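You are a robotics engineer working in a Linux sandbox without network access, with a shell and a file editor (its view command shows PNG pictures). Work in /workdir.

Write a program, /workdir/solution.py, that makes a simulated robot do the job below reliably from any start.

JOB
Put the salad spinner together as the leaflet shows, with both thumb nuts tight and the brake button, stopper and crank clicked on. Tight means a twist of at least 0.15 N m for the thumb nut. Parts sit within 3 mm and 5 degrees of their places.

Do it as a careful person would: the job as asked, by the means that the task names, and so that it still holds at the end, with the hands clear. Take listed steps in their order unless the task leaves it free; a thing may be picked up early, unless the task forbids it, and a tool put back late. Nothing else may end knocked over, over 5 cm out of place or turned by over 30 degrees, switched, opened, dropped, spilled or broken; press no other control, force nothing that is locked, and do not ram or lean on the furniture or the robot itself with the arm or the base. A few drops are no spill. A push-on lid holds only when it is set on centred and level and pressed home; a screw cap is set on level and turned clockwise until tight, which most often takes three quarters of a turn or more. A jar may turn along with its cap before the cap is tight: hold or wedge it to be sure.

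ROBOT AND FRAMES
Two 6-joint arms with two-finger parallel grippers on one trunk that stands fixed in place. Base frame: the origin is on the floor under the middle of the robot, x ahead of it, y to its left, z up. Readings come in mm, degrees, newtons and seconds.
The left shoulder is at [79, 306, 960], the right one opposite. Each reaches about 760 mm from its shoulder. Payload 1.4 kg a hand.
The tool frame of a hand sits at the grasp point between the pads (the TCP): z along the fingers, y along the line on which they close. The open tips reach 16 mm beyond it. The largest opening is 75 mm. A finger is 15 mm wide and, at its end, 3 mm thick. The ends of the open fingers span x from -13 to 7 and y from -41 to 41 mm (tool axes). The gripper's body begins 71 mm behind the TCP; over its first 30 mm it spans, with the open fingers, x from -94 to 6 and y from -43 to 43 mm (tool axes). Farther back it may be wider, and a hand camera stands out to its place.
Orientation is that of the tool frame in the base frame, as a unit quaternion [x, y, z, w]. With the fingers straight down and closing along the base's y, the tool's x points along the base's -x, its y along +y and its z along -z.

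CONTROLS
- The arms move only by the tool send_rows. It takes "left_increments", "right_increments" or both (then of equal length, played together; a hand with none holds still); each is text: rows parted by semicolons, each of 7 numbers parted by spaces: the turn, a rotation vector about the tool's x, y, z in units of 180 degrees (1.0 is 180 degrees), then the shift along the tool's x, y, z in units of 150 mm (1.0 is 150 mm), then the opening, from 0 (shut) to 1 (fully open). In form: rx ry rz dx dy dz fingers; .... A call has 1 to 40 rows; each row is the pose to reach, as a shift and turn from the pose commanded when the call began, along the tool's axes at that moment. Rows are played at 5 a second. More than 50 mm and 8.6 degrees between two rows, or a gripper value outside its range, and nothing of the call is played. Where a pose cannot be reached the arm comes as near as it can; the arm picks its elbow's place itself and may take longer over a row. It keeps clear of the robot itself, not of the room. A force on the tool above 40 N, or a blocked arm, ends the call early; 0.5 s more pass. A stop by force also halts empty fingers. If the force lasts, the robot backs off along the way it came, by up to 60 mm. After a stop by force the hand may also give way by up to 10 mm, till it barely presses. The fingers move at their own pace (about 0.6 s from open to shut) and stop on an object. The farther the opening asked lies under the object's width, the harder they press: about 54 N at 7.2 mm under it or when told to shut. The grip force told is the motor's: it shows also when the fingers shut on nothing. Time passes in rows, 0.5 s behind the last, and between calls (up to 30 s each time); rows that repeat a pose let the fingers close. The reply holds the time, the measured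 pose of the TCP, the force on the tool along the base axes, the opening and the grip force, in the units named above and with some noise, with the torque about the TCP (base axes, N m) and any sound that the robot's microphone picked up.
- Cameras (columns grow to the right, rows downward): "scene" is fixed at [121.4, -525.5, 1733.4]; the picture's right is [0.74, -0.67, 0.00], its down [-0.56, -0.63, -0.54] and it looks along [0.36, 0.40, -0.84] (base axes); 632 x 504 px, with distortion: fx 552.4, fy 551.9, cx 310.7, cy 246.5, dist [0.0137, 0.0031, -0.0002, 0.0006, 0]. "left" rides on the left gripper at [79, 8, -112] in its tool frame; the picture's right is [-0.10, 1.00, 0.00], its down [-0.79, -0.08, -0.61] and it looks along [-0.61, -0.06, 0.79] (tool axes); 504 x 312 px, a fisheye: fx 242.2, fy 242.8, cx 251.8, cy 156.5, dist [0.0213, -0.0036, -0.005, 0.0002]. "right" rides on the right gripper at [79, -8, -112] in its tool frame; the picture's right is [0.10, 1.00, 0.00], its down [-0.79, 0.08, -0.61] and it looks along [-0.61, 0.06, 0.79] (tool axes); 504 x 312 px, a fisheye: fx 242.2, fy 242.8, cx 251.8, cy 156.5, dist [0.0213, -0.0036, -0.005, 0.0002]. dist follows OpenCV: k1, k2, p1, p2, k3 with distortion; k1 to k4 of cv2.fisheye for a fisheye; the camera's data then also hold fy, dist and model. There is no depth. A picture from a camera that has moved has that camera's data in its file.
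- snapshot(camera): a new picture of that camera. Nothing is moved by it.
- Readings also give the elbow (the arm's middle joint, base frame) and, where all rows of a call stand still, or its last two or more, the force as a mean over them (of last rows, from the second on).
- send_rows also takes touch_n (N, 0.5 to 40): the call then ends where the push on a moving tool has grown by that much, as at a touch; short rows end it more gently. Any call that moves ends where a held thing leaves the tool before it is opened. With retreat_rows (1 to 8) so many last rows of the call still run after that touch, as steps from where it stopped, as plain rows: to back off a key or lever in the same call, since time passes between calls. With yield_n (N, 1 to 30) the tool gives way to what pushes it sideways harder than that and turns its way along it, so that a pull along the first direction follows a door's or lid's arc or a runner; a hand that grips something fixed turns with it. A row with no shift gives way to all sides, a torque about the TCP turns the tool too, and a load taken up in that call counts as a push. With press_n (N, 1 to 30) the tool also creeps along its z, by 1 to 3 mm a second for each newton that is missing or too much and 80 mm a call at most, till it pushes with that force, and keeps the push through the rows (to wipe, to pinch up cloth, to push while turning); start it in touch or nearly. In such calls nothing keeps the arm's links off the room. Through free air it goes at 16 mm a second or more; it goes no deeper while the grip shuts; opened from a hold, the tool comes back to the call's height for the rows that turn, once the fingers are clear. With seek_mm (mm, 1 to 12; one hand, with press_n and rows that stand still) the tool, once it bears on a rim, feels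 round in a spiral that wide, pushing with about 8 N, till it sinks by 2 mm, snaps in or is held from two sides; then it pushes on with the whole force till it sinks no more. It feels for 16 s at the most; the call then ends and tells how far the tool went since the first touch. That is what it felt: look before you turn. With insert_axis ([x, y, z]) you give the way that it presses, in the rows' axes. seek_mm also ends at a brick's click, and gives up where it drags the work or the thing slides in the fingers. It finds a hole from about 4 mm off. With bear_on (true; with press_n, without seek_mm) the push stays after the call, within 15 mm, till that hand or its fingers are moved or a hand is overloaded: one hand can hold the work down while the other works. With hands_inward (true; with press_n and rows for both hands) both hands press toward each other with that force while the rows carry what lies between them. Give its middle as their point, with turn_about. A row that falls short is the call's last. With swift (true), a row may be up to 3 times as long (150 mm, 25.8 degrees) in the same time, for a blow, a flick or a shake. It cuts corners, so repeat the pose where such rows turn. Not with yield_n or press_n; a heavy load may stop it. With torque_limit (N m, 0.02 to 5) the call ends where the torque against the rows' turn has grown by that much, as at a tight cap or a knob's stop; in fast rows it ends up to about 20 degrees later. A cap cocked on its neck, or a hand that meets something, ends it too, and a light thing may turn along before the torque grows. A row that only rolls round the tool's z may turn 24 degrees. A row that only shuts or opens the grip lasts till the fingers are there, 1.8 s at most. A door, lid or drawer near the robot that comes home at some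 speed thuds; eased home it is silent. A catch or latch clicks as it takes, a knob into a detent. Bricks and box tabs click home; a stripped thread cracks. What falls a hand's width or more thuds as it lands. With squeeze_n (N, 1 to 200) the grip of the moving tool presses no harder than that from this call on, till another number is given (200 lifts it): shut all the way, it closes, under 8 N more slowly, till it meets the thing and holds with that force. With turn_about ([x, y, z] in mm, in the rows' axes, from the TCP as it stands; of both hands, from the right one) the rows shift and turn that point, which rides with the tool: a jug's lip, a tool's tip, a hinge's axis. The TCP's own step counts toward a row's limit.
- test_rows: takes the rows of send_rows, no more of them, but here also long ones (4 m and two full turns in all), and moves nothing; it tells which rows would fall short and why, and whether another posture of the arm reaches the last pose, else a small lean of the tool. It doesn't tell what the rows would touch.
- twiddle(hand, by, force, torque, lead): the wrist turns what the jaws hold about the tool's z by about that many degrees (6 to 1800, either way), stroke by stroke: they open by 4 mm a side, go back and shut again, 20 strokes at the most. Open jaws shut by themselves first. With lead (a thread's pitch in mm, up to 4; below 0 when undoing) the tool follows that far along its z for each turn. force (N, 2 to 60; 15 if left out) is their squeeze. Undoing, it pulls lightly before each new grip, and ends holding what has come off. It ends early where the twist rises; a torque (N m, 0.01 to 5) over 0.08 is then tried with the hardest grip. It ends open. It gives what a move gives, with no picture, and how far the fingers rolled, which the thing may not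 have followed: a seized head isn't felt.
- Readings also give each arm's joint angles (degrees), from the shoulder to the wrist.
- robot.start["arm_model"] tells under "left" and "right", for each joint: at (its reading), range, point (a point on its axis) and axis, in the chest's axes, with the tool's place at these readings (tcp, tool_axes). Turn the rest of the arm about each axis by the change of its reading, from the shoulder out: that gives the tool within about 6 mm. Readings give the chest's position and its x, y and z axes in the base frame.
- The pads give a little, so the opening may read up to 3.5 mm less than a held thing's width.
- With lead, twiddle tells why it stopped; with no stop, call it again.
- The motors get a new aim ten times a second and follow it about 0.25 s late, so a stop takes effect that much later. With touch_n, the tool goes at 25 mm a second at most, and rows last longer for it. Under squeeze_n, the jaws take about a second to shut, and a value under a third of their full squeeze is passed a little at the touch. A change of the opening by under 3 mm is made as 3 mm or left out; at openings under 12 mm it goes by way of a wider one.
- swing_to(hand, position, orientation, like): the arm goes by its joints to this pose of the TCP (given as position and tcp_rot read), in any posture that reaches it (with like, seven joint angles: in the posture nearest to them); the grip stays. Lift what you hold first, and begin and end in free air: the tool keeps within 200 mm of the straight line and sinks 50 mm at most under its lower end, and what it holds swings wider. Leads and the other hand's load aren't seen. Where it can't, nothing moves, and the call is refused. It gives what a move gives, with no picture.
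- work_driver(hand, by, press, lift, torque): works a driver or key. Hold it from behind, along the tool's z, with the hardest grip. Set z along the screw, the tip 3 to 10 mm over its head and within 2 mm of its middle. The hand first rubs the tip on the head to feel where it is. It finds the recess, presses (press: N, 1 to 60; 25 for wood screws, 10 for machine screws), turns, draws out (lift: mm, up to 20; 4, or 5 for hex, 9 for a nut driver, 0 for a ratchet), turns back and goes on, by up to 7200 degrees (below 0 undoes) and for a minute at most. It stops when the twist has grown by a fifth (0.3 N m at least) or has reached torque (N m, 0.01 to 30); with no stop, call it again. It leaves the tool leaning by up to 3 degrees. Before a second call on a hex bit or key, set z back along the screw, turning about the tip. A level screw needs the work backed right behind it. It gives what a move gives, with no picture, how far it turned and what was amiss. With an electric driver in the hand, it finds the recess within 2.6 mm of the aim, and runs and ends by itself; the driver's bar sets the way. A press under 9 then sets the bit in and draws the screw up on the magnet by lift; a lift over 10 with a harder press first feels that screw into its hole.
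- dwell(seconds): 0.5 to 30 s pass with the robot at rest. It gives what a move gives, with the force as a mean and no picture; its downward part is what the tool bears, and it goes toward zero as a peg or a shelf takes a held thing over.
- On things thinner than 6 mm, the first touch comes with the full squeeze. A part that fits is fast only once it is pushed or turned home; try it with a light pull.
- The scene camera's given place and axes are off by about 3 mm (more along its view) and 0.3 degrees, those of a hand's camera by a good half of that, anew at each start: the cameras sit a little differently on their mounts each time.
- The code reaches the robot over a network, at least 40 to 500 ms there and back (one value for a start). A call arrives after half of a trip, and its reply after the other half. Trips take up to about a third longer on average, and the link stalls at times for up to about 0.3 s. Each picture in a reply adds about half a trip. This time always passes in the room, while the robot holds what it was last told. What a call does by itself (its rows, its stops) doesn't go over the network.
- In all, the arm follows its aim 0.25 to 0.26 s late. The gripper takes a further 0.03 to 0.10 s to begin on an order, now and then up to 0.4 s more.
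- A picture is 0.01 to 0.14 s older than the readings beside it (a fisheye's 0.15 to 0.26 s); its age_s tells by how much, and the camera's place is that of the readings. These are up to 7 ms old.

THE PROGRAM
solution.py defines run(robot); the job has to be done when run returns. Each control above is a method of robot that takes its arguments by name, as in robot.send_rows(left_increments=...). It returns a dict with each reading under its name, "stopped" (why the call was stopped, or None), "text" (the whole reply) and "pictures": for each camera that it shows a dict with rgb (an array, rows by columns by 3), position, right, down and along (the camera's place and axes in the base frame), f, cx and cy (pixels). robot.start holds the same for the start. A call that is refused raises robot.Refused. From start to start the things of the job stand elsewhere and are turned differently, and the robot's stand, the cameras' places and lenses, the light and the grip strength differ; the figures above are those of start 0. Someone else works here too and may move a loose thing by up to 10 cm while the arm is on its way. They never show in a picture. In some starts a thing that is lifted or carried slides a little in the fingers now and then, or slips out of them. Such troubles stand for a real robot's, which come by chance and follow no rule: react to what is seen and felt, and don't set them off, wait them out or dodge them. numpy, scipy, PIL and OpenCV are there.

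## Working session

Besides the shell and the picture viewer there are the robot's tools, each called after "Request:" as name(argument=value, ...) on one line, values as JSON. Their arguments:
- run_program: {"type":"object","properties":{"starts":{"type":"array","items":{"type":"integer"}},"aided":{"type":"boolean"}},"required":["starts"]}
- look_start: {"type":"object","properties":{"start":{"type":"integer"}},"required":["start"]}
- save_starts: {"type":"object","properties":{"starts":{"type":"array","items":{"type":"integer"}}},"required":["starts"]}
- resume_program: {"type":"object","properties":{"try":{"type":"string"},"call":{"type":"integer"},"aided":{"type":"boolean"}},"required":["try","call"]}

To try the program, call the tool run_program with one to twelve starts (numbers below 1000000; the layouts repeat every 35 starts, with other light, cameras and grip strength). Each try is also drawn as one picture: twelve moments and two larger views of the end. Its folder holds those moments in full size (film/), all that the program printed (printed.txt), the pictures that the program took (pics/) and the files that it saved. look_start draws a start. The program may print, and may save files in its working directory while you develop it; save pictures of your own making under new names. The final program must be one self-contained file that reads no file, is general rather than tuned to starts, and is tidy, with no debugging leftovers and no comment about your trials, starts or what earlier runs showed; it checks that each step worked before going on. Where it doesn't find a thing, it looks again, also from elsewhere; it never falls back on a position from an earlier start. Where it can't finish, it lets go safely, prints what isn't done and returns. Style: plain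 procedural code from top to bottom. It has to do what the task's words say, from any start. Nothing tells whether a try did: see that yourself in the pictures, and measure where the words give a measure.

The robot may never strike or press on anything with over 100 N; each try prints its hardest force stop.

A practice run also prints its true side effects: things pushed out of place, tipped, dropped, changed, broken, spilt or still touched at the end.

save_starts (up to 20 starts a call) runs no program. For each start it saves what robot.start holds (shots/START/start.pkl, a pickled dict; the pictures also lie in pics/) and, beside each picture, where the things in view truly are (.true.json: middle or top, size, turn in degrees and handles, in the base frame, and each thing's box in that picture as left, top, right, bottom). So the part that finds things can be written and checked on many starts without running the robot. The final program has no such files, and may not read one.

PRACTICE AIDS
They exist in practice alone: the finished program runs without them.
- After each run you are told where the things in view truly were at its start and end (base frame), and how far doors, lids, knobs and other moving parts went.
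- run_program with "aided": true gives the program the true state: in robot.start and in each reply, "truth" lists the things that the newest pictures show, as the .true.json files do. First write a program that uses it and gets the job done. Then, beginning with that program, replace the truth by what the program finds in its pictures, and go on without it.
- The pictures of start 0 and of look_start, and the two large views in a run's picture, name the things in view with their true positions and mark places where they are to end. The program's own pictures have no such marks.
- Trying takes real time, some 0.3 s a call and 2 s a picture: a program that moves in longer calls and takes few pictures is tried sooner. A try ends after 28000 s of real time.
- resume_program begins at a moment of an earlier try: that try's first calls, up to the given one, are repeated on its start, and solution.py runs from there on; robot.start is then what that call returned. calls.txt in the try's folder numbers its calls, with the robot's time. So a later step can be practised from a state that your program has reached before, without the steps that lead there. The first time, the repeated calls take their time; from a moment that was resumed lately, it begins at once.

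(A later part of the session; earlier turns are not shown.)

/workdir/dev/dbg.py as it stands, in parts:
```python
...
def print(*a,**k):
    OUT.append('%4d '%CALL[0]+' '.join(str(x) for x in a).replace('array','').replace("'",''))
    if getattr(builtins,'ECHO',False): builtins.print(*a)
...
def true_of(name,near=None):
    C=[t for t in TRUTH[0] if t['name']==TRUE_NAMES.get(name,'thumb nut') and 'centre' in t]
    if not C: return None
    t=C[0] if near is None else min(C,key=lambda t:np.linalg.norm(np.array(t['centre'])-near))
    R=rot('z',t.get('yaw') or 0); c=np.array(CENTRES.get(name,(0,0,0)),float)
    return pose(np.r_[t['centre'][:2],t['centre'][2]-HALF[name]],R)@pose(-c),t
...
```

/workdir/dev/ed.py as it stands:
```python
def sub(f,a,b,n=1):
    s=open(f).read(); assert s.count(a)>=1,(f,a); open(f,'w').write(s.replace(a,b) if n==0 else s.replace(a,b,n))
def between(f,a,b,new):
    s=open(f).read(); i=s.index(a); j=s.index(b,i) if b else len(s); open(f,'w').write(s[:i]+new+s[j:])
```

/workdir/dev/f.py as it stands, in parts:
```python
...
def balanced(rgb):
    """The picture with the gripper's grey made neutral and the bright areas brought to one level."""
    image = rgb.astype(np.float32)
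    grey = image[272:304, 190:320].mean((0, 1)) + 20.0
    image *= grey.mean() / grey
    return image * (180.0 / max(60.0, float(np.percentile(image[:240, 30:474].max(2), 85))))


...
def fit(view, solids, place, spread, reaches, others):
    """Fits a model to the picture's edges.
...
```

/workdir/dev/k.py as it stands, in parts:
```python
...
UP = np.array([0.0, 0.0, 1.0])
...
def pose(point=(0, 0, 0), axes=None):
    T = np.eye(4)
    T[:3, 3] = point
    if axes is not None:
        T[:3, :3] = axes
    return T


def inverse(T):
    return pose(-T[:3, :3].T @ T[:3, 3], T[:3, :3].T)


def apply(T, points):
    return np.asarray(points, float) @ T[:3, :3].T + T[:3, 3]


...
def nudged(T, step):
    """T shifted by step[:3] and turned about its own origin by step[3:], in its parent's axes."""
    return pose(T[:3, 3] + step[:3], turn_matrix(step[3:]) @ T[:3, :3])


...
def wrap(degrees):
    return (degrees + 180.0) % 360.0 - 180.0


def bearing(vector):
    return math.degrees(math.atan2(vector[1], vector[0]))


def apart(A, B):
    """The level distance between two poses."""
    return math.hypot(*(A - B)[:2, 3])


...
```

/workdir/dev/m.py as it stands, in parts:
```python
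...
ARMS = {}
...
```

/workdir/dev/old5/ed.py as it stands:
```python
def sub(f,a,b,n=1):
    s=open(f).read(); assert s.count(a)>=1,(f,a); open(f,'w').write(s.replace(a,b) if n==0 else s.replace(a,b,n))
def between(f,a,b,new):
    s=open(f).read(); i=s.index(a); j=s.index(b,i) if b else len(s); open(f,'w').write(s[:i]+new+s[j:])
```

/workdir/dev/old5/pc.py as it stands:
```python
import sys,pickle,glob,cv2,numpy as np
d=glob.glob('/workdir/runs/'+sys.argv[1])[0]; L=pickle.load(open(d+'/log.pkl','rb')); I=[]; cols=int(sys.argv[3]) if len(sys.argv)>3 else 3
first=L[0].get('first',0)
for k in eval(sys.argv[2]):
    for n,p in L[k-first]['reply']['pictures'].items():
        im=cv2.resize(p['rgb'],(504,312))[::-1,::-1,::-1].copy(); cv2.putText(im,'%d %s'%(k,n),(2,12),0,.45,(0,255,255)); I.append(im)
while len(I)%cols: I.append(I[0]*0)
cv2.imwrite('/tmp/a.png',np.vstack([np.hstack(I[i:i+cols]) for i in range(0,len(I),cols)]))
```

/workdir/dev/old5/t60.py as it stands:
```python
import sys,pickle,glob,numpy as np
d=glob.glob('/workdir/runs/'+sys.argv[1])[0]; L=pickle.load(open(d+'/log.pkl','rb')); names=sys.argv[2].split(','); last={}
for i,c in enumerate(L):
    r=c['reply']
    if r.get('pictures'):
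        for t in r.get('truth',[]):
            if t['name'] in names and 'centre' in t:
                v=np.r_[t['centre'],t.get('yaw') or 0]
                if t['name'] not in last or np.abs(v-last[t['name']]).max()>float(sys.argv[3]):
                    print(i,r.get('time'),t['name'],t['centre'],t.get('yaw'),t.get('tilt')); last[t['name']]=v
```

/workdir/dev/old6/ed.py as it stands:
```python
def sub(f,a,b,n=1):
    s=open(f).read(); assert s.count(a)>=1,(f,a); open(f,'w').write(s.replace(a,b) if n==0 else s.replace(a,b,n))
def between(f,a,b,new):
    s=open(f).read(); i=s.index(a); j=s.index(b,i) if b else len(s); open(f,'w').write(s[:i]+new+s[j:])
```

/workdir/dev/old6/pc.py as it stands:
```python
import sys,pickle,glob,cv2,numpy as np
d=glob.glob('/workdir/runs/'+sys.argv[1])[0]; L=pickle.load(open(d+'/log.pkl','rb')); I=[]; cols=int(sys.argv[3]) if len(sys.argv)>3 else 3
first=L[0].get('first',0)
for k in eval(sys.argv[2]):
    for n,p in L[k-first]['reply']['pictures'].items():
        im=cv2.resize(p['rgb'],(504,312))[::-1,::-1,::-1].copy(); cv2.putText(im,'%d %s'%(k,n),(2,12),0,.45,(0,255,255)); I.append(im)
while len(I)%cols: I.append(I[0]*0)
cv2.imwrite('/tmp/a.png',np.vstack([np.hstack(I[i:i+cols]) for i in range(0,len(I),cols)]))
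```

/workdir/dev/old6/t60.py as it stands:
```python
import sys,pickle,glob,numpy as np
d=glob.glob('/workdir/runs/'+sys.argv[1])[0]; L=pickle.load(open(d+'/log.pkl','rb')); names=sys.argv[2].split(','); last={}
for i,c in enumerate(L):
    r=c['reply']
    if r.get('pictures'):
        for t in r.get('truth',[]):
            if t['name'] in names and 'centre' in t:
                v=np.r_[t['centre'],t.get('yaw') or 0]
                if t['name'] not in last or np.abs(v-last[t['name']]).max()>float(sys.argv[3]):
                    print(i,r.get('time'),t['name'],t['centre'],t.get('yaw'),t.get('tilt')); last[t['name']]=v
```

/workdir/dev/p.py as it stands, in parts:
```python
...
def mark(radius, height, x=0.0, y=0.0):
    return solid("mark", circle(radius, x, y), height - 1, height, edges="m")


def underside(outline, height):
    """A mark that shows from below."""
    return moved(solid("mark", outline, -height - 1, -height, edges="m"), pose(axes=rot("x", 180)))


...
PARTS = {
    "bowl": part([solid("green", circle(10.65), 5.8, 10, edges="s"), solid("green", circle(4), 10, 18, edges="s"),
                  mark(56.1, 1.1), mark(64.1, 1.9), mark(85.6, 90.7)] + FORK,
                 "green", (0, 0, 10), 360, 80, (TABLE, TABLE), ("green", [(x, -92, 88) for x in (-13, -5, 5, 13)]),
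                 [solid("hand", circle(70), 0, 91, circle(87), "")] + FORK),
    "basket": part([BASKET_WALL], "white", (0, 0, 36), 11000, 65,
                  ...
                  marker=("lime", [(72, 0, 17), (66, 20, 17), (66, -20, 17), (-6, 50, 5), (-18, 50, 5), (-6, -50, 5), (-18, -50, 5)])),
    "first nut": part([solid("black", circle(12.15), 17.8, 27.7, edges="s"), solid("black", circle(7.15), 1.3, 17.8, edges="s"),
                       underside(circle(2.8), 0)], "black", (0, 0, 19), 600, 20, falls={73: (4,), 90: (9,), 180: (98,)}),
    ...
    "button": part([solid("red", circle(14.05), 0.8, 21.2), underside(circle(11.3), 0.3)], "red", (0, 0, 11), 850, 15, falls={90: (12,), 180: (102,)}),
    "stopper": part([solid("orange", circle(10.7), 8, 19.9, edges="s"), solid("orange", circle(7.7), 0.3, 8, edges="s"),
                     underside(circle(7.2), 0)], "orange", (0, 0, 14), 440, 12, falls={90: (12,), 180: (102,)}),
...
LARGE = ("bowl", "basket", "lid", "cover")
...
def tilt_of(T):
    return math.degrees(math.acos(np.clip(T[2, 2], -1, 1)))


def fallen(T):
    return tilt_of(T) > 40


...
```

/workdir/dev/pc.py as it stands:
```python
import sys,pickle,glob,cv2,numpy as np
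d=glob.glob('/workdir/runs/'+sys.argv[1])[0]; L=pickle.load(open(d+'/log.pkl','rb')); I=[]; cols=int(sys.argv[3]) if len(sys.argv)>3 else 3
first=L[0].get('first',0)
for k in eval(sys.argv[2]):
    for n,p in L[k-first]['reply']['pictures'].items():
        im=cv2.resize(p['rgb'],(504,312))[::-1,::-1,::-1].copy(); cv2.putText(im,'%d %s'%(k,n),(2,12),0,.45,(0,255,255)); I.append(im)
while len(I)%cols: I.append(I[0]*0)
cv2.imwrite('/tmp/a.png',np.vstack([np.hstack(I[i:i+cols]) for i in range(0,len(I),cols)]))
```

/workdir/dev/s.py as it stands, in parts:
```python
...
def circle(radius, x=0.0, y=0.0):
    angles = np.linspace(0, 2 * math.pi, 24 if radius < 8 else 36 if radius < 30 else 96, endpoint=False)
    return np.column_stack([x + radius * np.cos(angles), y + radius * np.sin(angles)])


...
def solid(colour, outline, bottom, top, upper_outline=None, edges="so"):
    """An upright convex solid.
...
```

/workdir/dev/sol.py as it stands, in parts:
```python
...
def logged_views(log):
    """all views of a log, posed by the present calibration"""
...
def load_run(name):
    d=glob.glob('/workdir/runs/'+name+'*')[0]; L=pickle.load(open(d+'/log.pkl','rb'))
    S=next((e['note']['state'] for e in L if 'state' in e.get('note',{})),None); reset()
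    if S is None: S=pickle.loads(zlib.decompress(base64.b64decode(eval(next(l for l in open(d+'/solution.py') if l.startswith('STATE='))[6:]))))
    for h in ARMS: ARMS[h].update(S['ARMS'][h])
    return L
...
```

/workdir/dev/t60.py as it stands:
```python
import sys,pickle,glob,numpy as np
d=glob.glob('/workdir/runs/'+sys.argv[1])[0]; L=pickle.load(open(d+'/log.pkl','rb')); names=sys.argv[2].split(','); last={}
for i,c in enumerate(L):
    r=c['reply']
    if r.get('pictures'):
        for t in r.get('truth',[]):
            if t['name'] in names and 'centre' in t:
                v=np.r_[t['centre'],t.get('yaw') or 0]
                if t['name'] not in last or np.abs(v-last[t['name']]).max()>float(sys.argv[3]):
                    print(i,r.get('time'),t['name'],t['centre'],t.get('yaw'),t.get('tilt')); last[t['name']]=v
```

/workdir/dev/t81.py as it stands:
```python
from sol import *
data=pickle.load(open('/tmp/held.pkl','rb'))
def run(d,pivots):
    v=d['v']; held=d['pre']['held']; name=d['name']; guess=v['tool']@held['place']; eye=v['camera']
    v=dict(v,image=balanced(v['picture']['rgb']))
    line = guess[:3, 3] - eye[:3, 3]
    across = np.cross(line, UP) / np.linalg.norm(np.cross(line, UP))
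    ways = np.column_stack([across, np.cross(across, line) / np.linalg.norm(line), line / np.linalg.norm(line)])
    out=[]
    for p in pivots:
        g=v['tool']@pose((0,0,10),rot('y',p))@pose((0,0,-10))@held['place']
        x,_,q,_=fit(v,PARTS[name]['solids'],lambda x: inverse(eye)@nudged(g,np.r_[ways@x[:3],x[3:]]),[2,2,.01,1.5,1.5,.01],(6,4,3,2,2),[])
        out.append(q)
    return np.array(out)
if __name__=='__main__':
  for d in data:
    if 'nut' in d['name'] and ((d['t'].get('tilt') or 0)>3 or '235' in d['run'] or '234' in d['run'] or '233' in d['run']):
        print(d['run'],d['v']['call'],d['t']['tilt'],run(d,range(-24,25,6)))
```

View /tmp/a.png

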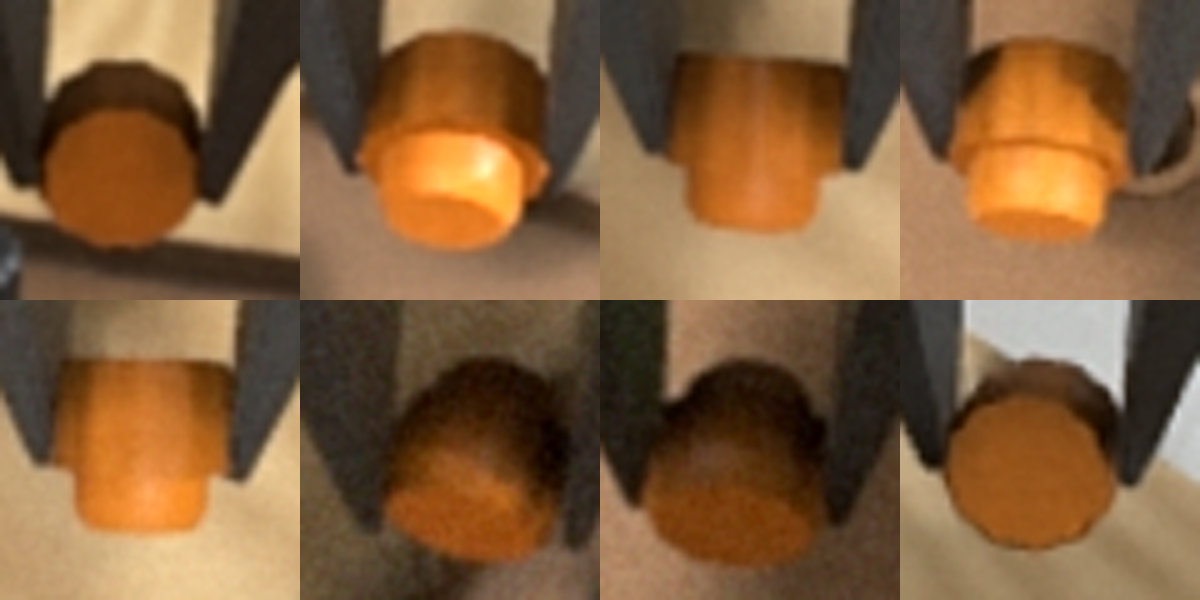

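```bash
cd /workdir/dev; cat > t85.py <<'E'
from t81 import *
S=[d for d in data if d['name']=='stopper' and (d['t'].get('tilt') or 0)<4]
def ev(tag,D):
    Q=np.array([run(d,[0,-5,5]) for d in D]); print(tag,Q.mean(0),np.percentile(Q[:,0],[0,10,50]))
for R,z1,r0,z0 in [(10.7,19.9,7.7,0.3),(10.7,19.9,7.7,1.5),(10.7,19.9,7.3,1.2),(10.7,19.9,7.0,0.8),(10.7,19.9,7.5,2.0),(10.5,19.9,7.5,1.5),(10.9,19.9,7.5,1.5),(10.7,19.9,7.2,2.0),(10.7,19.9,6.5,0.2)]:
    PARTS['stopper']['solids']=[solid("orange", circle(R), 8, z1, edges="s"), solid("orange", circle(r0), z0, 8, circle(7.7), edges="s"),underside(circle(7.2), 0)]
    ev((R,z1,r0,z0),S)
S=[d for d in data if 'nut' in d['name'] and (d['t'].get('tilt') or 0)<3][::3]
for R,z1,r0,z0 in [(12.15,27.7,7.15,1.3),(12.3,28,7.15,1.3),(12.15,28,7.15,1.0),(12.0,27.7,7.15,1.5),(12.4,28,7.15,1.5)]:
    PARTS['first nut']['solids']=[solid("black", circle(R), 17.8, z1, edges="s"), solid("black", circle(r0), z0, 17.8, edges="s")]
    ev((R,z1,r0,z0),S)
E
python3 t85.py
```

```text
(10.7, 19.9, 7.7, 0.3) [0.66 0.78 0.6 ] [0.43 0.52 0.65]
(10.7, 19.9, 7.7, 1.5) [0.85 0.87 0.73] [0.56 0.77 0.88]
(10.7, 19.9, 7.3, 1.2) [0.88 0.87 0.79] [0.57 0.79 0.92]
(10.7, 19.9, 7.0, 0.8) [0.87 0.88 0.79] [0.56 0.76 0.92]
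(10.7, 19.9, 7.5, 2.0) [0.88 0.87 0.86] [0.59 0.83 0.92]
(10.5, 19.9, 7.5, 1.5) [0.88 0.87 0.79] [0.54 0.8  0.92]
(10.9, 19.9, 7.5, 1.5) [0.83 0.85 0.76] [0.5  0.65 0.88]
(10.7, 19.9, 7.2, 2.0) [0.88 0.87 0.87] [0.54 0.77 0.91]
(10.7, 19.9, 6.5, 0.2) [0.87 0.87 0.79] [0.52 0.71 0.92]
(12.15, 27.7, 7.15, 1.3) [0.88 0.76 0.78] [0.62 0.75 0.91]
(12.3, 28, 7.15, 1.3) [0.89 0.79 0.75] [0.56 0.8  0.93]
(12.15, 28, 7.15, 1.0) [0.89 0.85 0.72] [0.61 0.81 0.92]
(12.0, 27.7, 7.15, 1.5) [0.85 0.7  0.78] [0.59 0.68 0.88]
(12.4, 28, 7.15, 1.5) [0.88 0.75 0.78] [0.59 0.77 0.91]
```

```bash
cd /workdir/dev; python3 - <<'E'
from ed import *
sub('p.py','''solid("orange", circle(10.7), 8, 19.9, edges="s"), solid("orange", circle(7.7), 0.3, 8, edges="s"),''','''solid("orange", circle(10.6), 8, 19.9, edges="s"), solid("orange", circle(7.4), 1.9, 8, circle(7.7), "s"),''')
sub('p.py','''solid("black", circle(12.15), 17.8, 27.7, edges="s")''','''solid("black", circle(12.25), 17.8, 27.9, edges="s")''')
E
cat > t85.py <<'E'
from t81 import *
def ev(tag,D):
    Q=np.array([run(d,[0,-5,5]) for d in D]); print(tag,Q.mean(0),np.percentile(Q[:,0],[0,10,50]))
D=lambda n:[d for d in data if d['name']==n and (d['t'].get('tilt') or 0)<4]
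for n in ('stopper','first nut','button','idler gear','pinion','drive gear','crank','spring'): ev(n,D(n)[:50])
for R,z0,z1,m in [(12.0,0.3,10,4.1),(12.2,0.1,10,4.1),(12.2,0.0,10.2,4.1),(12.4,0.1,10,4.1),(12.0,0,10,4.3),(11.8,0,10,4.1)]:
    PARTS['pinion']['solids']=[solid("yellow", circle(R), z0, z1), mark(m, z1)]; ev((R,z0,z1,m),D('pinion'))
for c,R,e,r in [('white',22.2,'to',4.1),('grey',22.2,'to',4.1),('grey',22.5,'to',4.1),('grey',22.8,'to',4.1),('grey',21.9,'to',4.1),('grey',22.5,'so',4.1),('grey',22.5,'t',4.1)]:
    PARTS['drive gear']['solids']=[solid(c, circle(R), 0.3, 10, edges=e), solid("white", circle(r), 10, 31.7, edges="s")]; ev((c,R,e,r),D('drive gear'))
E
python3 t85.py; cd ../runs;  for n in pinion "idler gear" "drive gear" cover spring button stopper crank lid basket "first nut" "second nut"; do echo -n "$n: "; for d in 04[015]_*; do grep -c "insert $n try" $d/out.txt; done | tr '\n' ' '; echo; done
```

```text
stopper [0.89 0.87 0.87] [0.59 0.84 0.92]
first nut [0.89 0.8  0.77] [0.68 0.79 0.91]
button [0.75 0.66 0.73] [0.47 0.53 0.78]
idler gear [0.7  0.67 0.69] [0.51 0.6  0.7 ]
pinion [0.75 0.7  0.74] [0.58 0.66 0.76]
drive gear [0.57 0.53 0.54] [0.42 0.51 0.57]
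crank [0.72 0.67 0.7 ] [0.49 0.61 0.74]
spring [0.64 0.64 0.64] [0.33 0.47 0.67]
(12.0, 0.3, 10, 4.1) [0.75 0.7  0.74] [0.58 0.66 0.76]
(12.2, 0.1, 10, 4.1) [0.74 0.68 0.76] [0.55 0.63 0.76]
(12.2, 0.0, 10.2, 4.1) [0.75 0.69 0.76] [0.53 0.63 0.77]
(12.4, 0.1, 10, 4.1) [0.73 0.68 0.75] [0.54 0.64 0.74]
(12.0, 0, 10, 4.3) [0.76 0.7  0.77] [0.53 0.66 0.77]
(11.8, 0, 10, 4.1) [0.76 0.71 0.75] [0.6  0.64 0.76]
('white', 22.2, 'to', 4.1) [0.57 0.53 0.54] [0.42 0.51 0.57]
('grey', 22.2, 'to', 4.1) [0.42 0.39 0.41] [0.28 0.36 0.42]
('grey', 22.5, 'to', 4.1) [0.43 0.37 0.41] [0.32 0.36 0.43]
('grey', 22.8, 'to', 4.1) [0.41 0.39 0.44] [0.31 0.34 0.42]
('grey', 21.9, 'to', 4.1) [0.41 0.39 0.39] [0.3  0.33 0.42]
('grey', 22.5, 'so', 4.1) [0.4  0.37 0.4 ] [0.29 0.34 0.41]
('grey', 22.5, 't', 4.1) [0.4  0.38 0.42] [0.26 0.32 0.39]
pinion: 1 1 1 1 1 1 1 1 1 1 1 1 1 1 1 1 1 1 1 1 1 1 1 1 1 1 1 1 1 1 1 1 1 1 1 1 
idler gear: 1 1 1 1 1 1 1 1 1 1 1 1 1 1 1 1 1 1 1 1 1 1 1 1 1 1 1 1 1 1 1 1 1 2 1 1 
drive gear: 1 1 1 2 1 1 1 1 1 1 1 1 1 1 1 1 2 1 1 1 1 1 1 1 1 1 1 1 1 1 1 1 1 1 3 2 
cover: 1 1 1 1 1 1 1 1 1 1 1 1 1 1 2 0 1 1 1 1 1 1 1 1 1 2 1 1 1 2 1 1 1 1 1 1 
spring: 1 1 1 1 1 1 0 1 1 1 9 2 1 2 1 0 2 1 1 1 1 1 2 4 1 2 1 0 1 2 1 1 1 1 1 2 
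button: 2 2 2 1 1 1 0 2 4 1 1 2 2 1 1 0 1 1 1 1 1 1 2 14 1 1 1 0 1 1 1 1 1 1 1 1 
stopper: 1 1 1 1 1 1 0 14 2 1 1 1 1 1 1 0 1 1 1 1 2 1 1 1 1 1 1 0 1 1 1 1 1 1 1 1 
crank: 2 2 1 1 1 1 0 1 2 1 1 1 1 1 1 0 1 1 1 1 1 1 1 1 1 1 1 0 1 1 1 1 1 1 1 1 
lid: 1 1 1 1 1 1 1 1 1 1 1 1 1 1 1 1 1 1 1 1 1 1 1 1 1 1 1 1 13 1 1 1 1 1 1 1 
basket: 1 1 1 1 1 1 1 1 1 1 1 1 1 1 1 1 1 1 1 1 1 1 1 1 1 1 1 1 1 1 1 1 1 1 1 1 
first nut: 1 1 1 1 2 1 1 1 1 1 1 1 1 1 1 0 1 1 1 1 1 1 1 1 1 1 1 1 1 1 1 1 1 1 1 1 
second nut: 1 1 1 1 1 1 0 1 1 1 1 1 1 1 1 0 1 1 1 1 1 1 1 1 1 1 1 0 1 1 1 1 1 1 1 1 
```

```bash
cd /workdir/runs; for n in basket lid pinion "idler gear" "drive gear" cover spring button stopper crank; do echo -n "$n: "; grep -h "insert $n try" 04[015]_*/out.txt | awk '{print $NF}' | sort -n | tr '\n' ' '; echo; done; awk '$1>=95 && $1<=420' 045_start236/out.txt | grep -E "insert|held|base|trouble|plan|look|rub" | cut -c1-170 | head -90
```

```text
basket: -4.0 -2.7 -2.6 -1.4 -1.2 -0.8 -0.8 -0.7 -0.7 -0.7 -0.6 -0.6 -0.6 -0.5 -0.5 -0.4 -0.4 -0.4 -0.4 -0.4 -0.4 -0.2 -0.2 -0.2 -0.2 -0.1 0.1 0.1 0.1 0.2 0.3 0.3 1.7 1.9 2.8 3.3 
lid: -2.6 -0.5 -0.1 0.1 0.3 0.4 0.5 0.5 0.6 0.7 0.7 0.7 0.8 0.8 0.9 0.9 0.9 0.9 1.0 1.0 1.1 1.1 1.1 1.2 1.2 1.2 1.3 1.5 1.5 1.5 1.6 1.7 1.7 1.8 2.1 3.1 8.1 9.4 9.6 9.6 10.4 10.4 10.4 10.4 11.0 11.4 12.2 13.7 
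pinion: -2.8 -2.4 -2.3 -2.2 -2.1 -1.9 -1.9 -1.8 -1.6 -1.5 -1.5 -1.5 -1.5 -1.4 -1.4 -1.3 -1.0 -1.0 -0.9 -0.9 -0.9 -0.8 -0.7 -0.6 -0.6 -0.6 -0.6 -0.5 -0.4 -0.3 -0.1 -0.1 0.2 0.3 0.4 0.6 
idler gear: -2.8 -2.7 -2.6 -2.3 -2.0 -1.9 -1.9 -1.7 -1.6 -1.3 -1.3 -1.2 -1.2 -1.2 -1.2 -1.1 -1.1 -1.0 -1.0 -0.9 -0.8 -0.7 -0.7 -0.7 -0.6 -0.5 -0.5 -0.2 -0.2 -0.1 -0.1 -0.0 0.2 0.6 0.8 1.0 8.1 
drive gear: -2.2 -2.1 -1.9 -1.8 -1.7 -1.6 -1.5 -1.5 -1.4 -1.3 -1.3 -1.2 -1.1 -1.0 -1.0 -1.0 -0.9 -0.9 -0.9 -0.8 -0.8 -0.7 -0.6 -0.5 -0.4 -0.4 -0.3 -0.3 -0.1 0.1 0.1 0.1 0.1 0.3 0.8 1.0 7.6 8.9 8.9 9.1 9.2 
cover: -1.3 -1.2 -1.1 -1.0 -0.9 -0.9 -0.9 -0.8 -0.7 -0.7 -0.6 -0.5 -0.4 -0.4 -0.3 -0.3 -0.2 -0.2 -0.1 -0.1 -0.1 -0.1 0.0 0.0 0.0 0.0 0.1 0.1 0.2 0.4 0.5 0.7 1.3 1.4 2.0 14.9 16.2 16.3 
spring: -2.4 -1.9 -1.9 -1.8 -1.0 -1.0 -0.8 -0.7 -0.6 -0.5 -0.4 -0.4 -0.2 -0.2 -0.1 0.1 0.2 0.4 0.5 0.5 0.6 0.7 0.9 1.1 1.2 1.5 1.6 1.6 1.7 2.0 2.2 2.2 2.3 3.7 4.0 4.1 7.2 12.0 13.6 14.2 14.6 14.7 14.8 15.2 15.2 15.4 15.7 15.8 15.9 16.9 19.9 
button: -2.1 -1.6 -1.4 -1.2 -1.0 -1.0 -1.0 -1.0 -0.9 -0.8 -0.8 -0.8 -0.7 -0.6 -0.5 -0.4 -0.4 -0.2 -0.1 0.1 0.1 0.2 0.3 0.3 0.5 0.7 0.7 0.7 0.8 1.1 1.2 1.9 3.2 7.1 7.1 7.2 7.3 7.3 7.3 7.5 7.5 7.6 7.6 7.7 8.0 8.0 8.1 8.1 8.2 8.9 8.9 9.0 9.1 10.5 11.4 11.6 
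stopper: -3.0 -1.4 -1.3 -1.0 -0.9 -0.8 -0.7 -0.2 -0.1 -0.0 0.3 0.4 0.4 0.5 0.6 0.7 0.8 0.8 0.8 0.8 0.9 1.0 1.1 1.2 1.3 1.3 1.4 1.5 1.5 1.8 2.2 2.3 2.9 6.7 6.8 6.9 7.1 7.1 7.3 7.6 7.6 7.7 7.7 7.9 7.9 8.0 8.1 8.1 
crank: -2.3 -2.0 -1.4 -1.4 -1.2 -1.0 -1.0 -0.9 -0.9 -0.8 -0.6 -0.6 -0.5 -0.5 -0.4 -0.3 -0.3 -0.3 0.5 0.6 0.7 0.8 0.8 0.9 0.9 1.0 1.1 1.2 1.2 1.3 1.8 2.0 3.0 8.1 9.3 9.6 
  96   held basket q0.52  [-0.3 -0.2 -0.4  0.2 -0.   0. ] gap 20.4 E[2.6 2.7 0.9 y-0 t1]
  96   base bowl (q0.69, ([-0. , -0.7,  0.9,  0.4,  0.9, -0. ]), E[0.8 1.2 3.8 y-0 t0])
  98   held basket q0.64  [ 0.1 -0.2 -0.   0.1  0.1  0. ] gap 20.4 E[2.3 2.4 1.3 y-0 t0]
  98   base bowl (q0.94, ([ 1.4, -0.7, -2.4, -0. ,  0.2, -0. ]), E[2.3 0.4 1.4 y-0 t0])
 107   insert basket try 0 0 0 height -0.4
 119   look bowl right (q0.65, ([-0.7,  0.6,  1.8,  0.6, -0.2, -0. ]), E[1.6 1.1 3.2 y-0 t0])
 121   look lid right (q0.85, ([-0.2,  1.3,  0.1, -0.3,  0.1, -0.1]), E[0.1 0.4 -0.5 y0 t0])
 121 plan lid right cost 0.4 grip [-54.   0.   3.] q [ -8.  42.   6. -51.   3. -27.] [ 51.  18.  22. -44.   3.  39.] tilt 0
 123   base bowl (q0.63, ([-0.4, -0.2,  0.5,  0.9, -0.4,  0.5]), E[1.2 0.9 3.7 y0 t0])
 125   pick look lid q0.82 [-0.5  0.8  0.  -0.2  0.   0.2] E[-0.5 1.2 -0.4 y1 t0]
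 127   pick look lid q0.85 [ 0.   0.6  0.4 -0.2  0.2  0. ] E[-0.4 1.8 -0.0 y1 t0]
 134   held lid q0.81  [-0.  -1.  -0.  -0.   0.3 -0.6] gap 21.0 E[-0.7 1.8 -0.0 y0 t2]
 136   held lid q0.73  [0.1 0.  0.2 0.1 0.2 0. ] gap 21.0 E[0.3 0.1 3.5 y-0 t1]
 138   held lid q0.71  [-0.  -0.  -0.1 -0.  -0.  -0.1] gap 21.0 E[-0.7 -0.2 3.5 y-0 t1]
 149     rub 6.0 [ 4.2 -1.7  8.1 -0.3 -1.3 -1. ]
 151   insert lid try 0 0 0 height 8.1
 155   held lid q0.31  [-5.4  2.9  1.5  1.6  0.6  3.8] gap 20.6 E[4.0 -5.1 3.2 y-7 t1]
 167     rub 6.0 [ 0.9 -5.  13.6 -0.8 -0.7 -0.9]
 169   insert lid try 0 0 0 height 13.7
 173   held lid q0.08  [-0.8  0.1  0.2  0.1  0.8  0.5] gap 20.3 E[9.2 -10.7 -6.3 y-13 t12]
 186     rub 6.0 [ 1.  -3.1 11.6 -0.7 -0.7 -0.6]
 188   insert lid try 2.5 0 0 height 11.4
 192   held lid q0.06  [ 1.6 -0.3 -1.5 -0.2  0.9 -0.2] gap 20.3 E[10.6 -10.7 -9.4 y-13 t16]
 207     rub 6.0 [ 2.2 -1.2 10.8 -0.4 -0.6 -0.5]
 209   insert lid try -2.5 0 0 height 10.4
 213   held lid q0.07  [-0.   0.7 -0.2 -0.8  0.5  0.3] gap 20.2 E[10.3 -10.6 -9.4 y-13 t17]
 216   look bowl left (q0.82, ([ 1. , -0.9, -2.8, -0.5,  0.1, -0.4]), E[1.3 -0.0 0.8 y-0 t0])
 219   held lid q0.11  [ 0.4 -1.1  0.1  1.1 -1.1  0.3] gap 20.2 E[10.0 -11.6 -10.1 y-13 t16]
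 221   held lid q0.09  [ 0.7 -0.6  0.1 -1.2  0.5 -0.4] gap 20.2 E[10.1 -10.3 -9.5 y-13 t16]
 231     rub 6.0 [ 2.2 -1.1 12.3 -0.4 -0.8 -0.5]
 233   insert lid try 0 2.2 0 height 12.2
 237   held lid q0.10  [-1.1 -0.3  3.   0.5  1.7 -0.6] gap 20.2 E[10.2 -10.6 -11.2 y-13 t18]
 251     rub 6.0 [ 1.2 -2.5 10.6 -0.5 -0.6 -0.3]
 253   insert lid try 0 -2.2 0 height 10.4
 257   held lid q0.09  [-0.1  0.3  0.6 -0.5  0.9  0.3] gap 20.2 E[10.0 -9.8 -12.8 y-13 t20]
 268     rub 6.0 [ 1.5 -2.8 11.1 -0.7 -0.6 -0.7]
 270   insert lid try 5 0 0 height 11.0
 274   held lid q0.10  [ 1.  -0.3  0.6 -0.6  0.8 -0.8] gap 20.2 E[10.9 -10.9 -12.3 y-13 t20]
 286     rub 6.0 [ 3.5 -0.5 10.   0.  -1.1 -0.4]
 288   insert lid try -5 0 0 height 9.6
 292   held lid q0.09  [ 0.8 -0.7  0.4 -1.3  0.8 -0.7] gap 20.2 E[9.6 -10.7 -12.3 y-13 t20]
 295   look bowl left (q0.81, ([ 0. ,  0.8, -0.1, -0.4,  0.1, -0.1]), E[1.3 -0.2 0.8 y-0 t0])
 298   held lid q0.10  [ 0.6 -0.7  1.  -0.9  0.4 -1.1] gap 20.2 E[11.1 -11.3 -12.4 y-13 t20]
 300   held lid q0.08  [-0.3 -0.5  1.7 -0.2  0.7 -0.7] gap 20.2 E[10.1 -10.9 -12.2 y-13 t21]
 311     rub 6.0 [ 0.9 -3.2 10.5 -0.9 -0.6 -0.5]
 313   insert lid try 3 2.5 0 height 10.4
 317   held lid q0.11  [ 0.8 -0.6  0.9 -1.  -0.1 -1.1] gap 20.2 E[10.5 -11.2 -13.1 y-13 t21]
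 325     rub 6.0 [ 1.9 -2.9  9.6 -0.6 -0.8 -0.5]
 327   insert lid try -3 -2.5 0 height 9.6
 331   held lid q0.10  [-0.6 -0.2  2.1 -0.7 -0.2 -0.1] gap 20.2 E[10.1 -9.9 -13.1 y-13 t21]
 342     rub 6.0 [ 1.5 -3.  10.8 -0.7 -0.8 -0.4]
 344   insert lid try 3 -2.5 0 height 10.4
 348   held lid q0.10  [ 0.  -0.1  0.8 -0.4  0.5 -0.7] gap 20.2 E[10.6 -10.0 -13.5 y-13 t21]
 358     rub 6.0 [ 3.4 -0.5  9.4 -0.1 -1.1 -0.7]
 360   insert lid try -3 2.5 0 height 9.4
 362 trouble: the lid wont go into its place
 373   look bowl right (q0.67, ([-0.8,  2.8,  1.7,  0.7, -0.2,  0.3]), E[0.5 2.6 2.5 y0 t0])
 375   look bowl right (q0.68, ([-1. ,  0.7,  0.2,  0.7,  0. ,  0.3]), E[-0.5 3.3 2.7 y0 t0])
 377   look lid right (q0.78, ([16.6, -0.5,  4.1, -0. , -2.8, 15.4]), E[0.0 0.9 0.1 y0 t3])
 379   look lid right (q0.85, ([ 0.5, -1.3,  0. ,  0.3, -2.7, -0.1]), E[0.5 -0.4 0.1 y0 t3])
 379 plan lid right cost 0.3 grip [-54.   0.   3.] q [ -8.  41.   6. -51.   3. -27.] [ 50.  19.  20. -43.   3.  24.] tilt 0
 381   base bowl (q0.56, ([ 1.1, -2.4,  1. ,  0.8, -0.2,  0.1]), E[0.6 0.9 3.6 y0 t0])
 383   pick look lid q0.91 [-0.5  2.5 -0.2  0.3 -2.8  0.1] E[-0.0 2.1 -0.1 y0 t3]
 385   pick look lid q0.90 [-0.4  0.9  0.2  0.3 -2.8  0. ] E[-0.4 2.9 0.2 y0 t3]
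 391   held lid q0.91  [ 0.3 -0.3 -0.4 -0.7 -2.6 -0.2] gap 20.3 E[0.2 2.3 0.3 y0 t1]
 393   held lid q0.88  [0.1 0.1 0.1 0.1 0.2 0. ] gap 20.3 E[-0.2 -0.9 3.7 y0 t1]
 395   held lid q0.89  [ 0.   0.1 -0.1  0.2 -0.  -0. ] gap 20.3 E[-0.6 -0.3 3.2 y-0 t1]
 406     rub 0.0 [-1.2 -1.2  0.9 -0.3  0.3  0.2]
 408   insert lid try 0 0 0 height 0.9
 415   look lid right (q0.72, ([ 0.4, -0.5, -0. ,  0.7, -0.1, -0.3]), E[-0.0 0.4 2.4 y-0 t0])
 418   look pinion left (q0.81, ([ 1.1, -1.7,  0. , -0. ,  0. ,  0. ]), E[1.2 0.3 0.0 y0 t0])
 418 plan pinion left cost 0.6 grip [0. 0. 3.] q [-12.  14.  53. -71.  -4. -43.] [-54.  43. -18. -33.   2.   7.] tilt 8
 420   pick look pinion q0.79 [-0.  -0.7 -0.   0.   0.   0. ] E[1.2 -0.4 0.0 y0 t0]
```

```bash
cd /workdir/runs; awk '$1>=136 && $1<=173' 045_start236/out.txt | cut -c1-170; cd ../dev; python3 pc.py 045_start236 "[138,155,173,192]" 2; python3 t60.py 045_start236 "spinner bowl,spinner lid" 1.5 | head -20
```

```text
 136   held lid q0.73  [0.1 0.  0.2 0.1 0.2 0. ] gap 21.0 E[0.3 0.1 3.5 y-0 t1]
 138   held lid q0.71  [-0.  -0.  -0.1 -0.  -0.  -0.1] gap 21.0 E[-0.7 -0.2 3.5 y-0 t1]
 140     arrive [-0.1 -0.   0.5]
 140     off [ 0.24 -0.03] [-8.2 -1.1  0.6 -0. ]
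 141   lowered 1 [ 3.5  2.3  6.9  0.8 -0.8  0. ] [-2.0, -1.0, 6.7]
 142     press 0 4.0 [ 0.1 -0.8 16.4 -0.3  0.   0. ] F [0.2, 0.0, -1.5] 
 143     press 0 4.0 [ 1.3 -0.7 16.1 -0.1 -0.3 -0.2] F [-0.6, 0.7, 0.7] 
 144     press 2 4.0 [ 1.4 -1.1 15.7 -0.2 -0.4 -0.1] F [-1.1, 0.6, 2.0] 
 145     press 4 0.0 [ 0.2 -2.6 13.2 -0.7 -0.1 -0.1] F [0.0, -0.9, 1.2] 
 146     press 4 0.0 [-0.2 -5.9  8.2 -1.4 -0.  -0.3] F [0.6, 0.9, 1.4] 
 147     press 4 0.0 [-0.1 -4.9  7.8 -1.3 -0.1 -0.1] F [-0.4, -0.5, 3.1] 
 149     rub 6.0 [ 4.2 -1.7  8.1 -0.3 -1.3 -1. ]
 150     press 2 4.0 [ 4.5 -1.8  8.1 -0.4 -1.3 -0.5] F [0.3, 0.7, 1.7] 
 151     press 4 0.0 [ 3.5 -2.1  8.1 -0.6 -1.1 -0.1] F [0.5, -0.4, 2.0] 
 151   insert lid try 0 0 0 height 8.1
 155   held lid q0.31  [-5.4  2.9  1.5  1.6  0.6  3.8] gap 20.6 E[4.0 -5.1 3.2 y-7 t1]
 157     arrive [-0.4 -1.  -0.4]
 157     off [0.29 0.88] [-7.2 -0.8  0.7 -0. ]
 158     off [0.61 0.79] [-7.1 -0.7  0.6 -0.2]
 159     off [0.65 0.84] [-7.1 -0.7  0.6 -0.2]
 160     off [0.65 0.83] [-7.  -0.7  0.6 -0.2]
 161   lowered 1 [ 2.8  1.1  5.6  0.4 -0.9  0.2] [-1.8, -1.0, 6.0]
 162     press 0 4.0 [ 1.3 -1.6 15.3 -0.4 -0.2 -0. ] F [-0.4, 0.8, -1.0] 
 163     press 0 4.0 [ 2.3 -0.5 15.3 -0.1 -0.5 -0.2] F [0.8, 0.5, 2.6] 
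 164     press 2 4.0 [ 1.5 -1.1 14.3 -0.3 -0.5 -0.1] F [-0.3, -1.0, 2.2] 
 165     press 4 0.0 [ 1.3 -1.3 14.1 -0.2 -0.5 -0.2] F [0.8, 0.6, 2.6] 
 167     rub 6.0 [ 0.9 -5.  13.6 -0.8 -0.7 -0.9]
 168     press 2 4.0 [ 2.4 -2.4 13.5 -0.5 -1.1 -0.1] F [-0.6, -0.8, 1.1] 
 169     press 4 0.0 [ 1.2 -2.5 13.7 -0.5 -0.6 -0.1] F [-0.5, -1.3, 2.0] 
 169   insert lid try 0 0 0 height 13.7
 173   held lid q0.08  [-0.8  0.1  0.2  0.1  0.8  0.5] gap 20.3 E[9.2 -10.7 -6.3 y-13 t12]
0 0.0 spinner bowl [430.0, -146.0, 790.0] -87.0 0
0 0.0 spinner lid [438.0, -375.0, 758.0] -84.0 0
66 None spinner bowl [421.0, -155.0, 833.0] -92.0 3
69 None spinner bowl [323.0, -59.0, 840.0] 41.0 5
78 None spinner bowl [320.0, -59.0, 790.0] 41.0 0
134 None spinner lid [433.0, -374.0, 795.0] -84.0 2
136 None spinner lid [319.0, -61.0, 884.0] 41.0 1
138 None spinner lid [320.0, -60.0, 861.0] 41.0 1
155 None spinner lid [316.0, -55.0, 861.0] 48.0 1
173 None spinner lid [312.0, -50.0, 871.0] 54.0 12
192 None spinner lid [309.0, -49.0, 872.0] 54.0 16
213 None spinner lid [312.0, -48.0, 896.0] 54.0 17
216 None spinner lid [306.0, -410.0, 984.0] -37.0 17
219 None spinner lid [310.0, -50.0, 892.0] 54.0 16
221 None spinner lid [310.0, -50.0, 871.0] 54.0 16
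237 None spinner lid [312.0, -48.0, 873.0] 54.0 18
257 None spinner lid [312.0, -51.0, 875.0] 54.0 20
274 None spinner lid [310.0, -50.0, 873.0] 54.0 20
292 None spinner lid [313.0, -50.0, 895.0] 54.0 20
295 None spinner lid [305.0, -410.0, 987.0] -38.0 21
```

View /tmp/a.png

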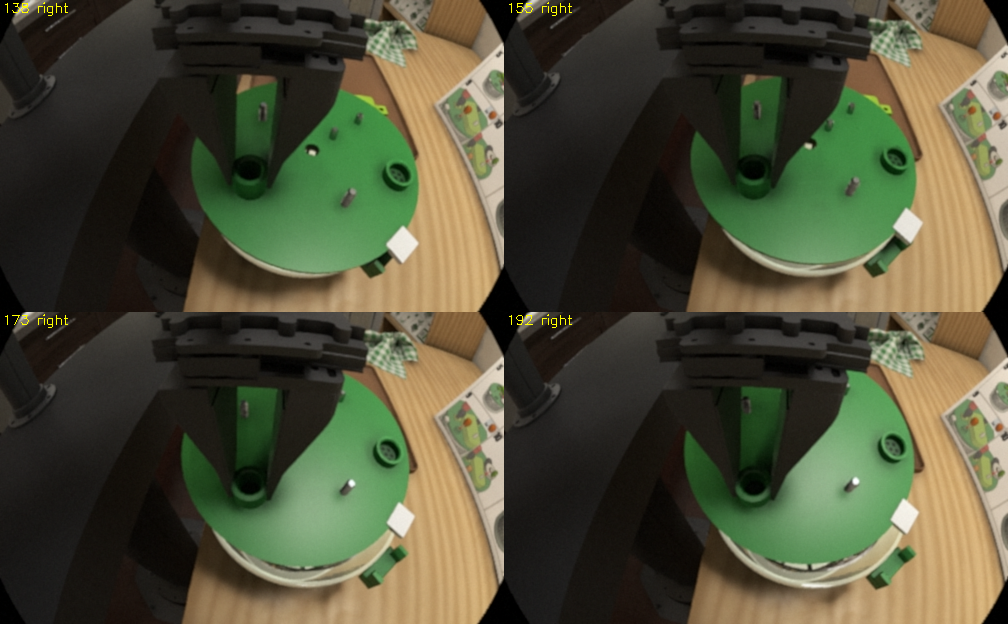

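```bash
cd /workdir/dev; cat > t86.py <<'E'
from sol import *
data=[]
for d in sorted(glob.glob('/workdir/runs/04[01345]_start*')):
    try: L=load_run(os.path.basename(d))
    except Exception as e: continue
    for v in logged_views(L):
        pre=L[v['call']].get('pre')
        if not pre or not v['truth'] or not pre['held'] or pre['held']['name'] not in LARGE: continue
        if fallen(pre['held']['origin']): continue
        TRUTH[0]=v['truth']; name=pre['held']['name']; r=true_of(name,v['tool'][:3,3]); v.pop('image')
        if r and (np.random.rand()<.35 or apart(r[0],v['tool']@pre['held']['place'])>6 or np.linalg.norm((r[0]-v['tool']@pre['held']['place'])[:3,3])>6): data.append(dict(run=os.path.basename(d),v=v,T=r[0],t=r[1],name=name,pre=dict(held=pre['held'],stack=pre['stack']),errors=ARMS[v['side']]['errors'].copy()))
pickle.dump(data,open('/tmp/heldL.pkl','wb')); print(len(data))
E
python3 t86.py; cat > t87.py <<'E'
from sol import *
def fine(view,name,guess):
    eye=view['camera']; line = guess[:3, 3] - eye[:3, 3]
    across = np.cross(line, UP) / np.linalg.norm(np.cross(line, UP))
    ways = np.column_stack([across, np.cross(across, line) / np.linalg.norm(line), line / np.linalg.norm(line)])
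    spread = [2, 2, 2 if PARTS[name]["radius"] > 25 else 0.01, 1.5, 1.5, 4 if PARTS[name]["marker"] else 0.01]
    pl=lambda x: nudged(guess,np.r_[ways@x[:3],x[3:]])
    x,_,q,_=fit(view,PARTS[name]['solids'],lambda x: inverse(eye)@pl(x),spread,(6,4,3,2,2),[])
    return q,pl(x)
def wide(view,name,guess,x0=(0,0,0)):
    pads=apply(view['tool'],(0,0,10))
    def sl(x):
        x=x+x0
        return nudged(pose(pads),np.r_[-UP*x[0],view['tool'][:3,1]*x[1]+UP*x[2]])@pose(-pads)@guess
    x,_,q,_=fit(view,PARTS[name]['solids'],lambda x: inverse(view['camera'])@sl(x),[10,10,10 if PARTS[name]['marker'] else .01],(30,20,14,9,6) if name in LARGE else (6,4,3),[])
    return x+x0,sl(x)
if __name__=='__main__':
  for f in ('/tmp/heldL.pkl','/tmp/held.pkl'):
    for d in pickle.load(open(f,'rb')):
        name=d['name']
        if name=='bowl' or (name not in LARGE and 'nut' not in name): continue
        v=dict(d['v'],image=balanced(d['v']['picture']['rgb'])); g=v['tool']@d['pre']['held']['place']
        q0,T0=fine(v,name,g)
        if q0>0.75: continue
        x,T=wide(v,name,g); q,T=fine(v,name,T)
        if q0<0.45 or q>q0+0.1: print(name,d['run'],v['call'],'q %.2f %.2f'%(q0,q),x.round(1),'tilt',d['t'].get('tilt'),'%.0f'%tilt_of(T),'err',(T0-d['T'])[:3,3].round(1),(T-d['T'])[:3,3].round(1),'yaw %.0f'%wrap(bearing(T[:3,0])-bearing(d['T'][:3,0])))
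E
python3 t87.py
```

```text
306
basket 040_start54 71 q 0.43 0.43 [-0.   0.2  0. ] tilt 2 2 err [0.3 0.9 1.5] [0.3 0.9 1.5] yaw 0
basket 043_start224 91 q 0.45 0.80 [11.6 -0.9  0. ] tilt 0 0 err [-0.6 -0.3 10.5] [ 2.5 -0.2 -1.8] yaw -3
basket 043_start224 93 q 0.24 0.67 [12.4 -1.8 -0. ] tilt 2 1 err [ 1.   3.7 14.5] [2.5 1.9 2.3] yaw -3
basket 043_start224 111 q 0.40 0.45 [-3.8  4.5  0. ] tilt 3 3 err [-2.6  4.  22.2] [-3.   4.7 22.7] yaw -3
basket 043_start224 125 q 0.40 0.39 [-5.1  5.1  0. ] tilt 3 4 err [-1.7  4.6 22.8] [-3.4  5.1 24.9] yaw -4
basket 043_start224 141 q 0.33 0.38 [-4.1  7.7  0. ] tilt 5 6 err [-2.8  4.5 25.2] [-5.3  7.  28. ] yaw -5
basket 043_start224 154 q 0.14 0.79 [17.4  5.2 -0. ] tilt 6 5 err [-1.4  4.3 22.2] [-3.1  1.6  2.3] yaw -6
basket 043_start224 156 q 0.44 0.43 [2.7 6.4 0. ] tilt 6 6 err [-4.5  3.  19.5] [-4.9  4.7 19.7] yaw -6
basket 043_start224 172 q 0.34 0.31 [-2.7  5.6  0. ] tilt 5 5 err [-2.9  2.1 19.9] [-4.5  4.2 22.7] yaw -6
basket 043_start224 187 q 0.32 0.35 [-2.4  5.8  0. ] tilt 5 5 err [-1.9  4.3 20.6] [-3.8  6.  22.6] yaw -7
basket 043_start224 201 q 0.31 0.40 [-3.4  6.9  0. ] tilt 6 6 err [-2.   3.7 21.2] [-4.2  6.  24.5] yaw -7
basket 043_start224 217 q 0.19 0.72 [18.   3.1  0. ] tilt 7 6 err [-3.7  2.8 21.3] [-2.7  2.9  3.2] yaw -7
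basket 043_start224 219 q 0.43 0.46 [2.3 5.4 0. ] tilt 6 6 err [-2.8  2.9 16.3] [-4.5  4.3 17.4] yaw -7
basket 043_start224 236 q 0.42 0.39 [-4.1  4.6  0. ] tilt 6 4 err [-2.7  2.8 18.7] [-3.4  4.  20.7] yaw -8
basket 043_start224 268 q 0.32 0.34 [-0.5  3.4  0. ] tilt 5 3 err [-1.6  3.3 17.5] [-2.7  4.4 18.4] yaw -8
basket 044_start229 72 q 0.38 0.82 [11.9 -1.3 -0. ] tilt 1 1 err [-1.5  1.   7.7] [ 0.8 -0.9 -1.1] yaw -1
lid 045_start236 155 q 0.31 0.77 [ 0.2 -1.3  7.5] tilt 1 0 err [-0.5 -0.8  4. ] [-0.9  0.2  3.9] yaw 0
lid 045_start236 173 q 0.08 0.88 [ -2.6 -14.   13.4] tilt 12 13 err [  8.5 -10.3  -6.4] [-0.  -0.4  4.5] yaw -0
lid 045_start236 192 q 0.06 0.84 [ -4.5 -18.5  14. ] tilt 16 17 err [ 11.9 -12.2  -8.5] [0.6 0.  5.4] yaw 0
lid 045_start236 213 q 0.07 0.82 [ -4.2 -17.8  14.3] tilt 17 18 err [ 10.3 -10.2  -8.8] [-0.   0.   5.4] yaw 0
lid 045_start236 219 q 0.11 0.79 [ -4.  -17.9  14.3] tilt 16 18 err [ 10.2 -12.4 -10.9] [-0.  -0.7  4.8] yaw -0
lid 045_start236 221 q 0.09 0.78 [ -4.  -17.9  14.3] tilt 16 18 err [ 10.7 -10.8 -10. ] [0.  0.5 5.6] yaw -0
lid 045_start236 237 q 0.10 0.87 [ -4.9 -20.4  14.2] tilt 18 20 err [  9.5  -8.6 -13.7] [-0.3  0.2  5.3] yaw 0
lid 045_start236 257 q 0.09 0.81 [ -5.2 -22.4  14.1] tilt 20 22 err [ 10.   -9.1 -13.1] [-0.6  0.9  5.7] yaw -0
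lid 045_start236 274 q 0.10 0.83 [ -5.1 -22.5  14.3] tilt 20 22 err [ 12.  -10.9 -13. ] [ 0.4 -0.2  6.3] yaw -0
lid 045_start236 292 q 0.09 0.84 [ -4.9 -22.4  14.4] tilt 20 22 err [ 10.3 -11.2 -13.1] [-1.1  0.1  5.9] yaw -0
lid 045_start236 298 q 0.10 0.84 [ -4.8 -22.6  14.5] tilt 20 22 err [ 11.8 -11.3 -13.6] [ 0.8 -0.4  5.8] yaw -1
lid 045_start236 300 q 0.08 0.83 [ -5.  -22.8  14.3] tilt 21 22 err [  9.9 -10.1 -13.8] [-0.5 -0.   6. ] yaw -1
lid 045_start236 317 q 0.11 0.82 [ -5.3 -23.1  14.4] tilt 21 22 err [ 11.3 -11.3 -14.1] [-0.1 -0.3  5.8] yaw -0
lid 045_start236 331 q 0.10 0.82 [ -5.2 -22.8  14.6] tilt 21 22 err [  9.8  -8.6 -14.9] [-0.6  1.   5.5] yaw -0
lid 045_start236 348 q 0.10 0.81 [ -5.2 -22.7  14.6] tilt 21 22 err [ 10.8  -9.6 -14.2] [-0.2  0.8  5.2] yaw -0
cover 045_start241 457 q 0.70 0.87 [ 6.   0.1 -0.1] tilt 1 2 err [2.8 3.3 1.4] [ 3.6  1.3 -0.7] yaw 0
first nut 040_start54 313 q 0.68 0.88 [-0.8  1.3 -0. ] tilt 1 1 err [ 0.4 -1.3 -1.6] [-0.3 -1.5 -0.9] yaw 88
first nut 040_start62 350 q 0.71 0.85 [-0.4 -3.4 -0. ] tilt 1 4 err [ 0.4 -0.3  0.1] [ 1.5 -0.7  0.1] yaw 89
second nut 042_start217 271 q 0.67 0.82 [-1.1  2.8 -0. ] tilt 2 4 err [1.1 0.3 1. ] [-0.2  0.7  2.1] yaw 89
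second nut 045_start233 564 q 0.62 0.72 [ 0.5 -1.  -0. ] tilt 1 1 err [-1.3 -1.2  2. ] [-0.9 -0.8  1.6] yaw 98
first nut 045_start235 321 q 0.57 0.94 [ 2.8 -9.2 -0. ] tilt 6 7 err [-4.   0.3  1.4] [ 0.8 -0.7 -0.3] yaw 95
first nut 045_start235 323 q 0.57 0.88 [  1.1 -10.4   0. ] tilt 9 10 err [-1.2 -2.9  4.6] [1.9 0.7 3.8] yaw 94
first nut 045_start235 325 q 0.63 0.85 [  1.7 -10.7   0. ] tilt 7 9 err [-2.3 -2.8  4.8] [1.1 0.8 3.4] yaw 93
second nut 045_start236 780 q 0.57 0.68 [ 0.7 -1.2 -0. ] tilt 2 1 err [-0.5 -0.5  3. ] [ 0.2 -0.2  2.3] yaw 84
second nut 045_start243 542 q 0.74 0.85 [0.6 0.1 0. ] tilt 1 1 err [-1.5  0.3  0.3] [-1.4  0.2 -0.2] yaw 85
```

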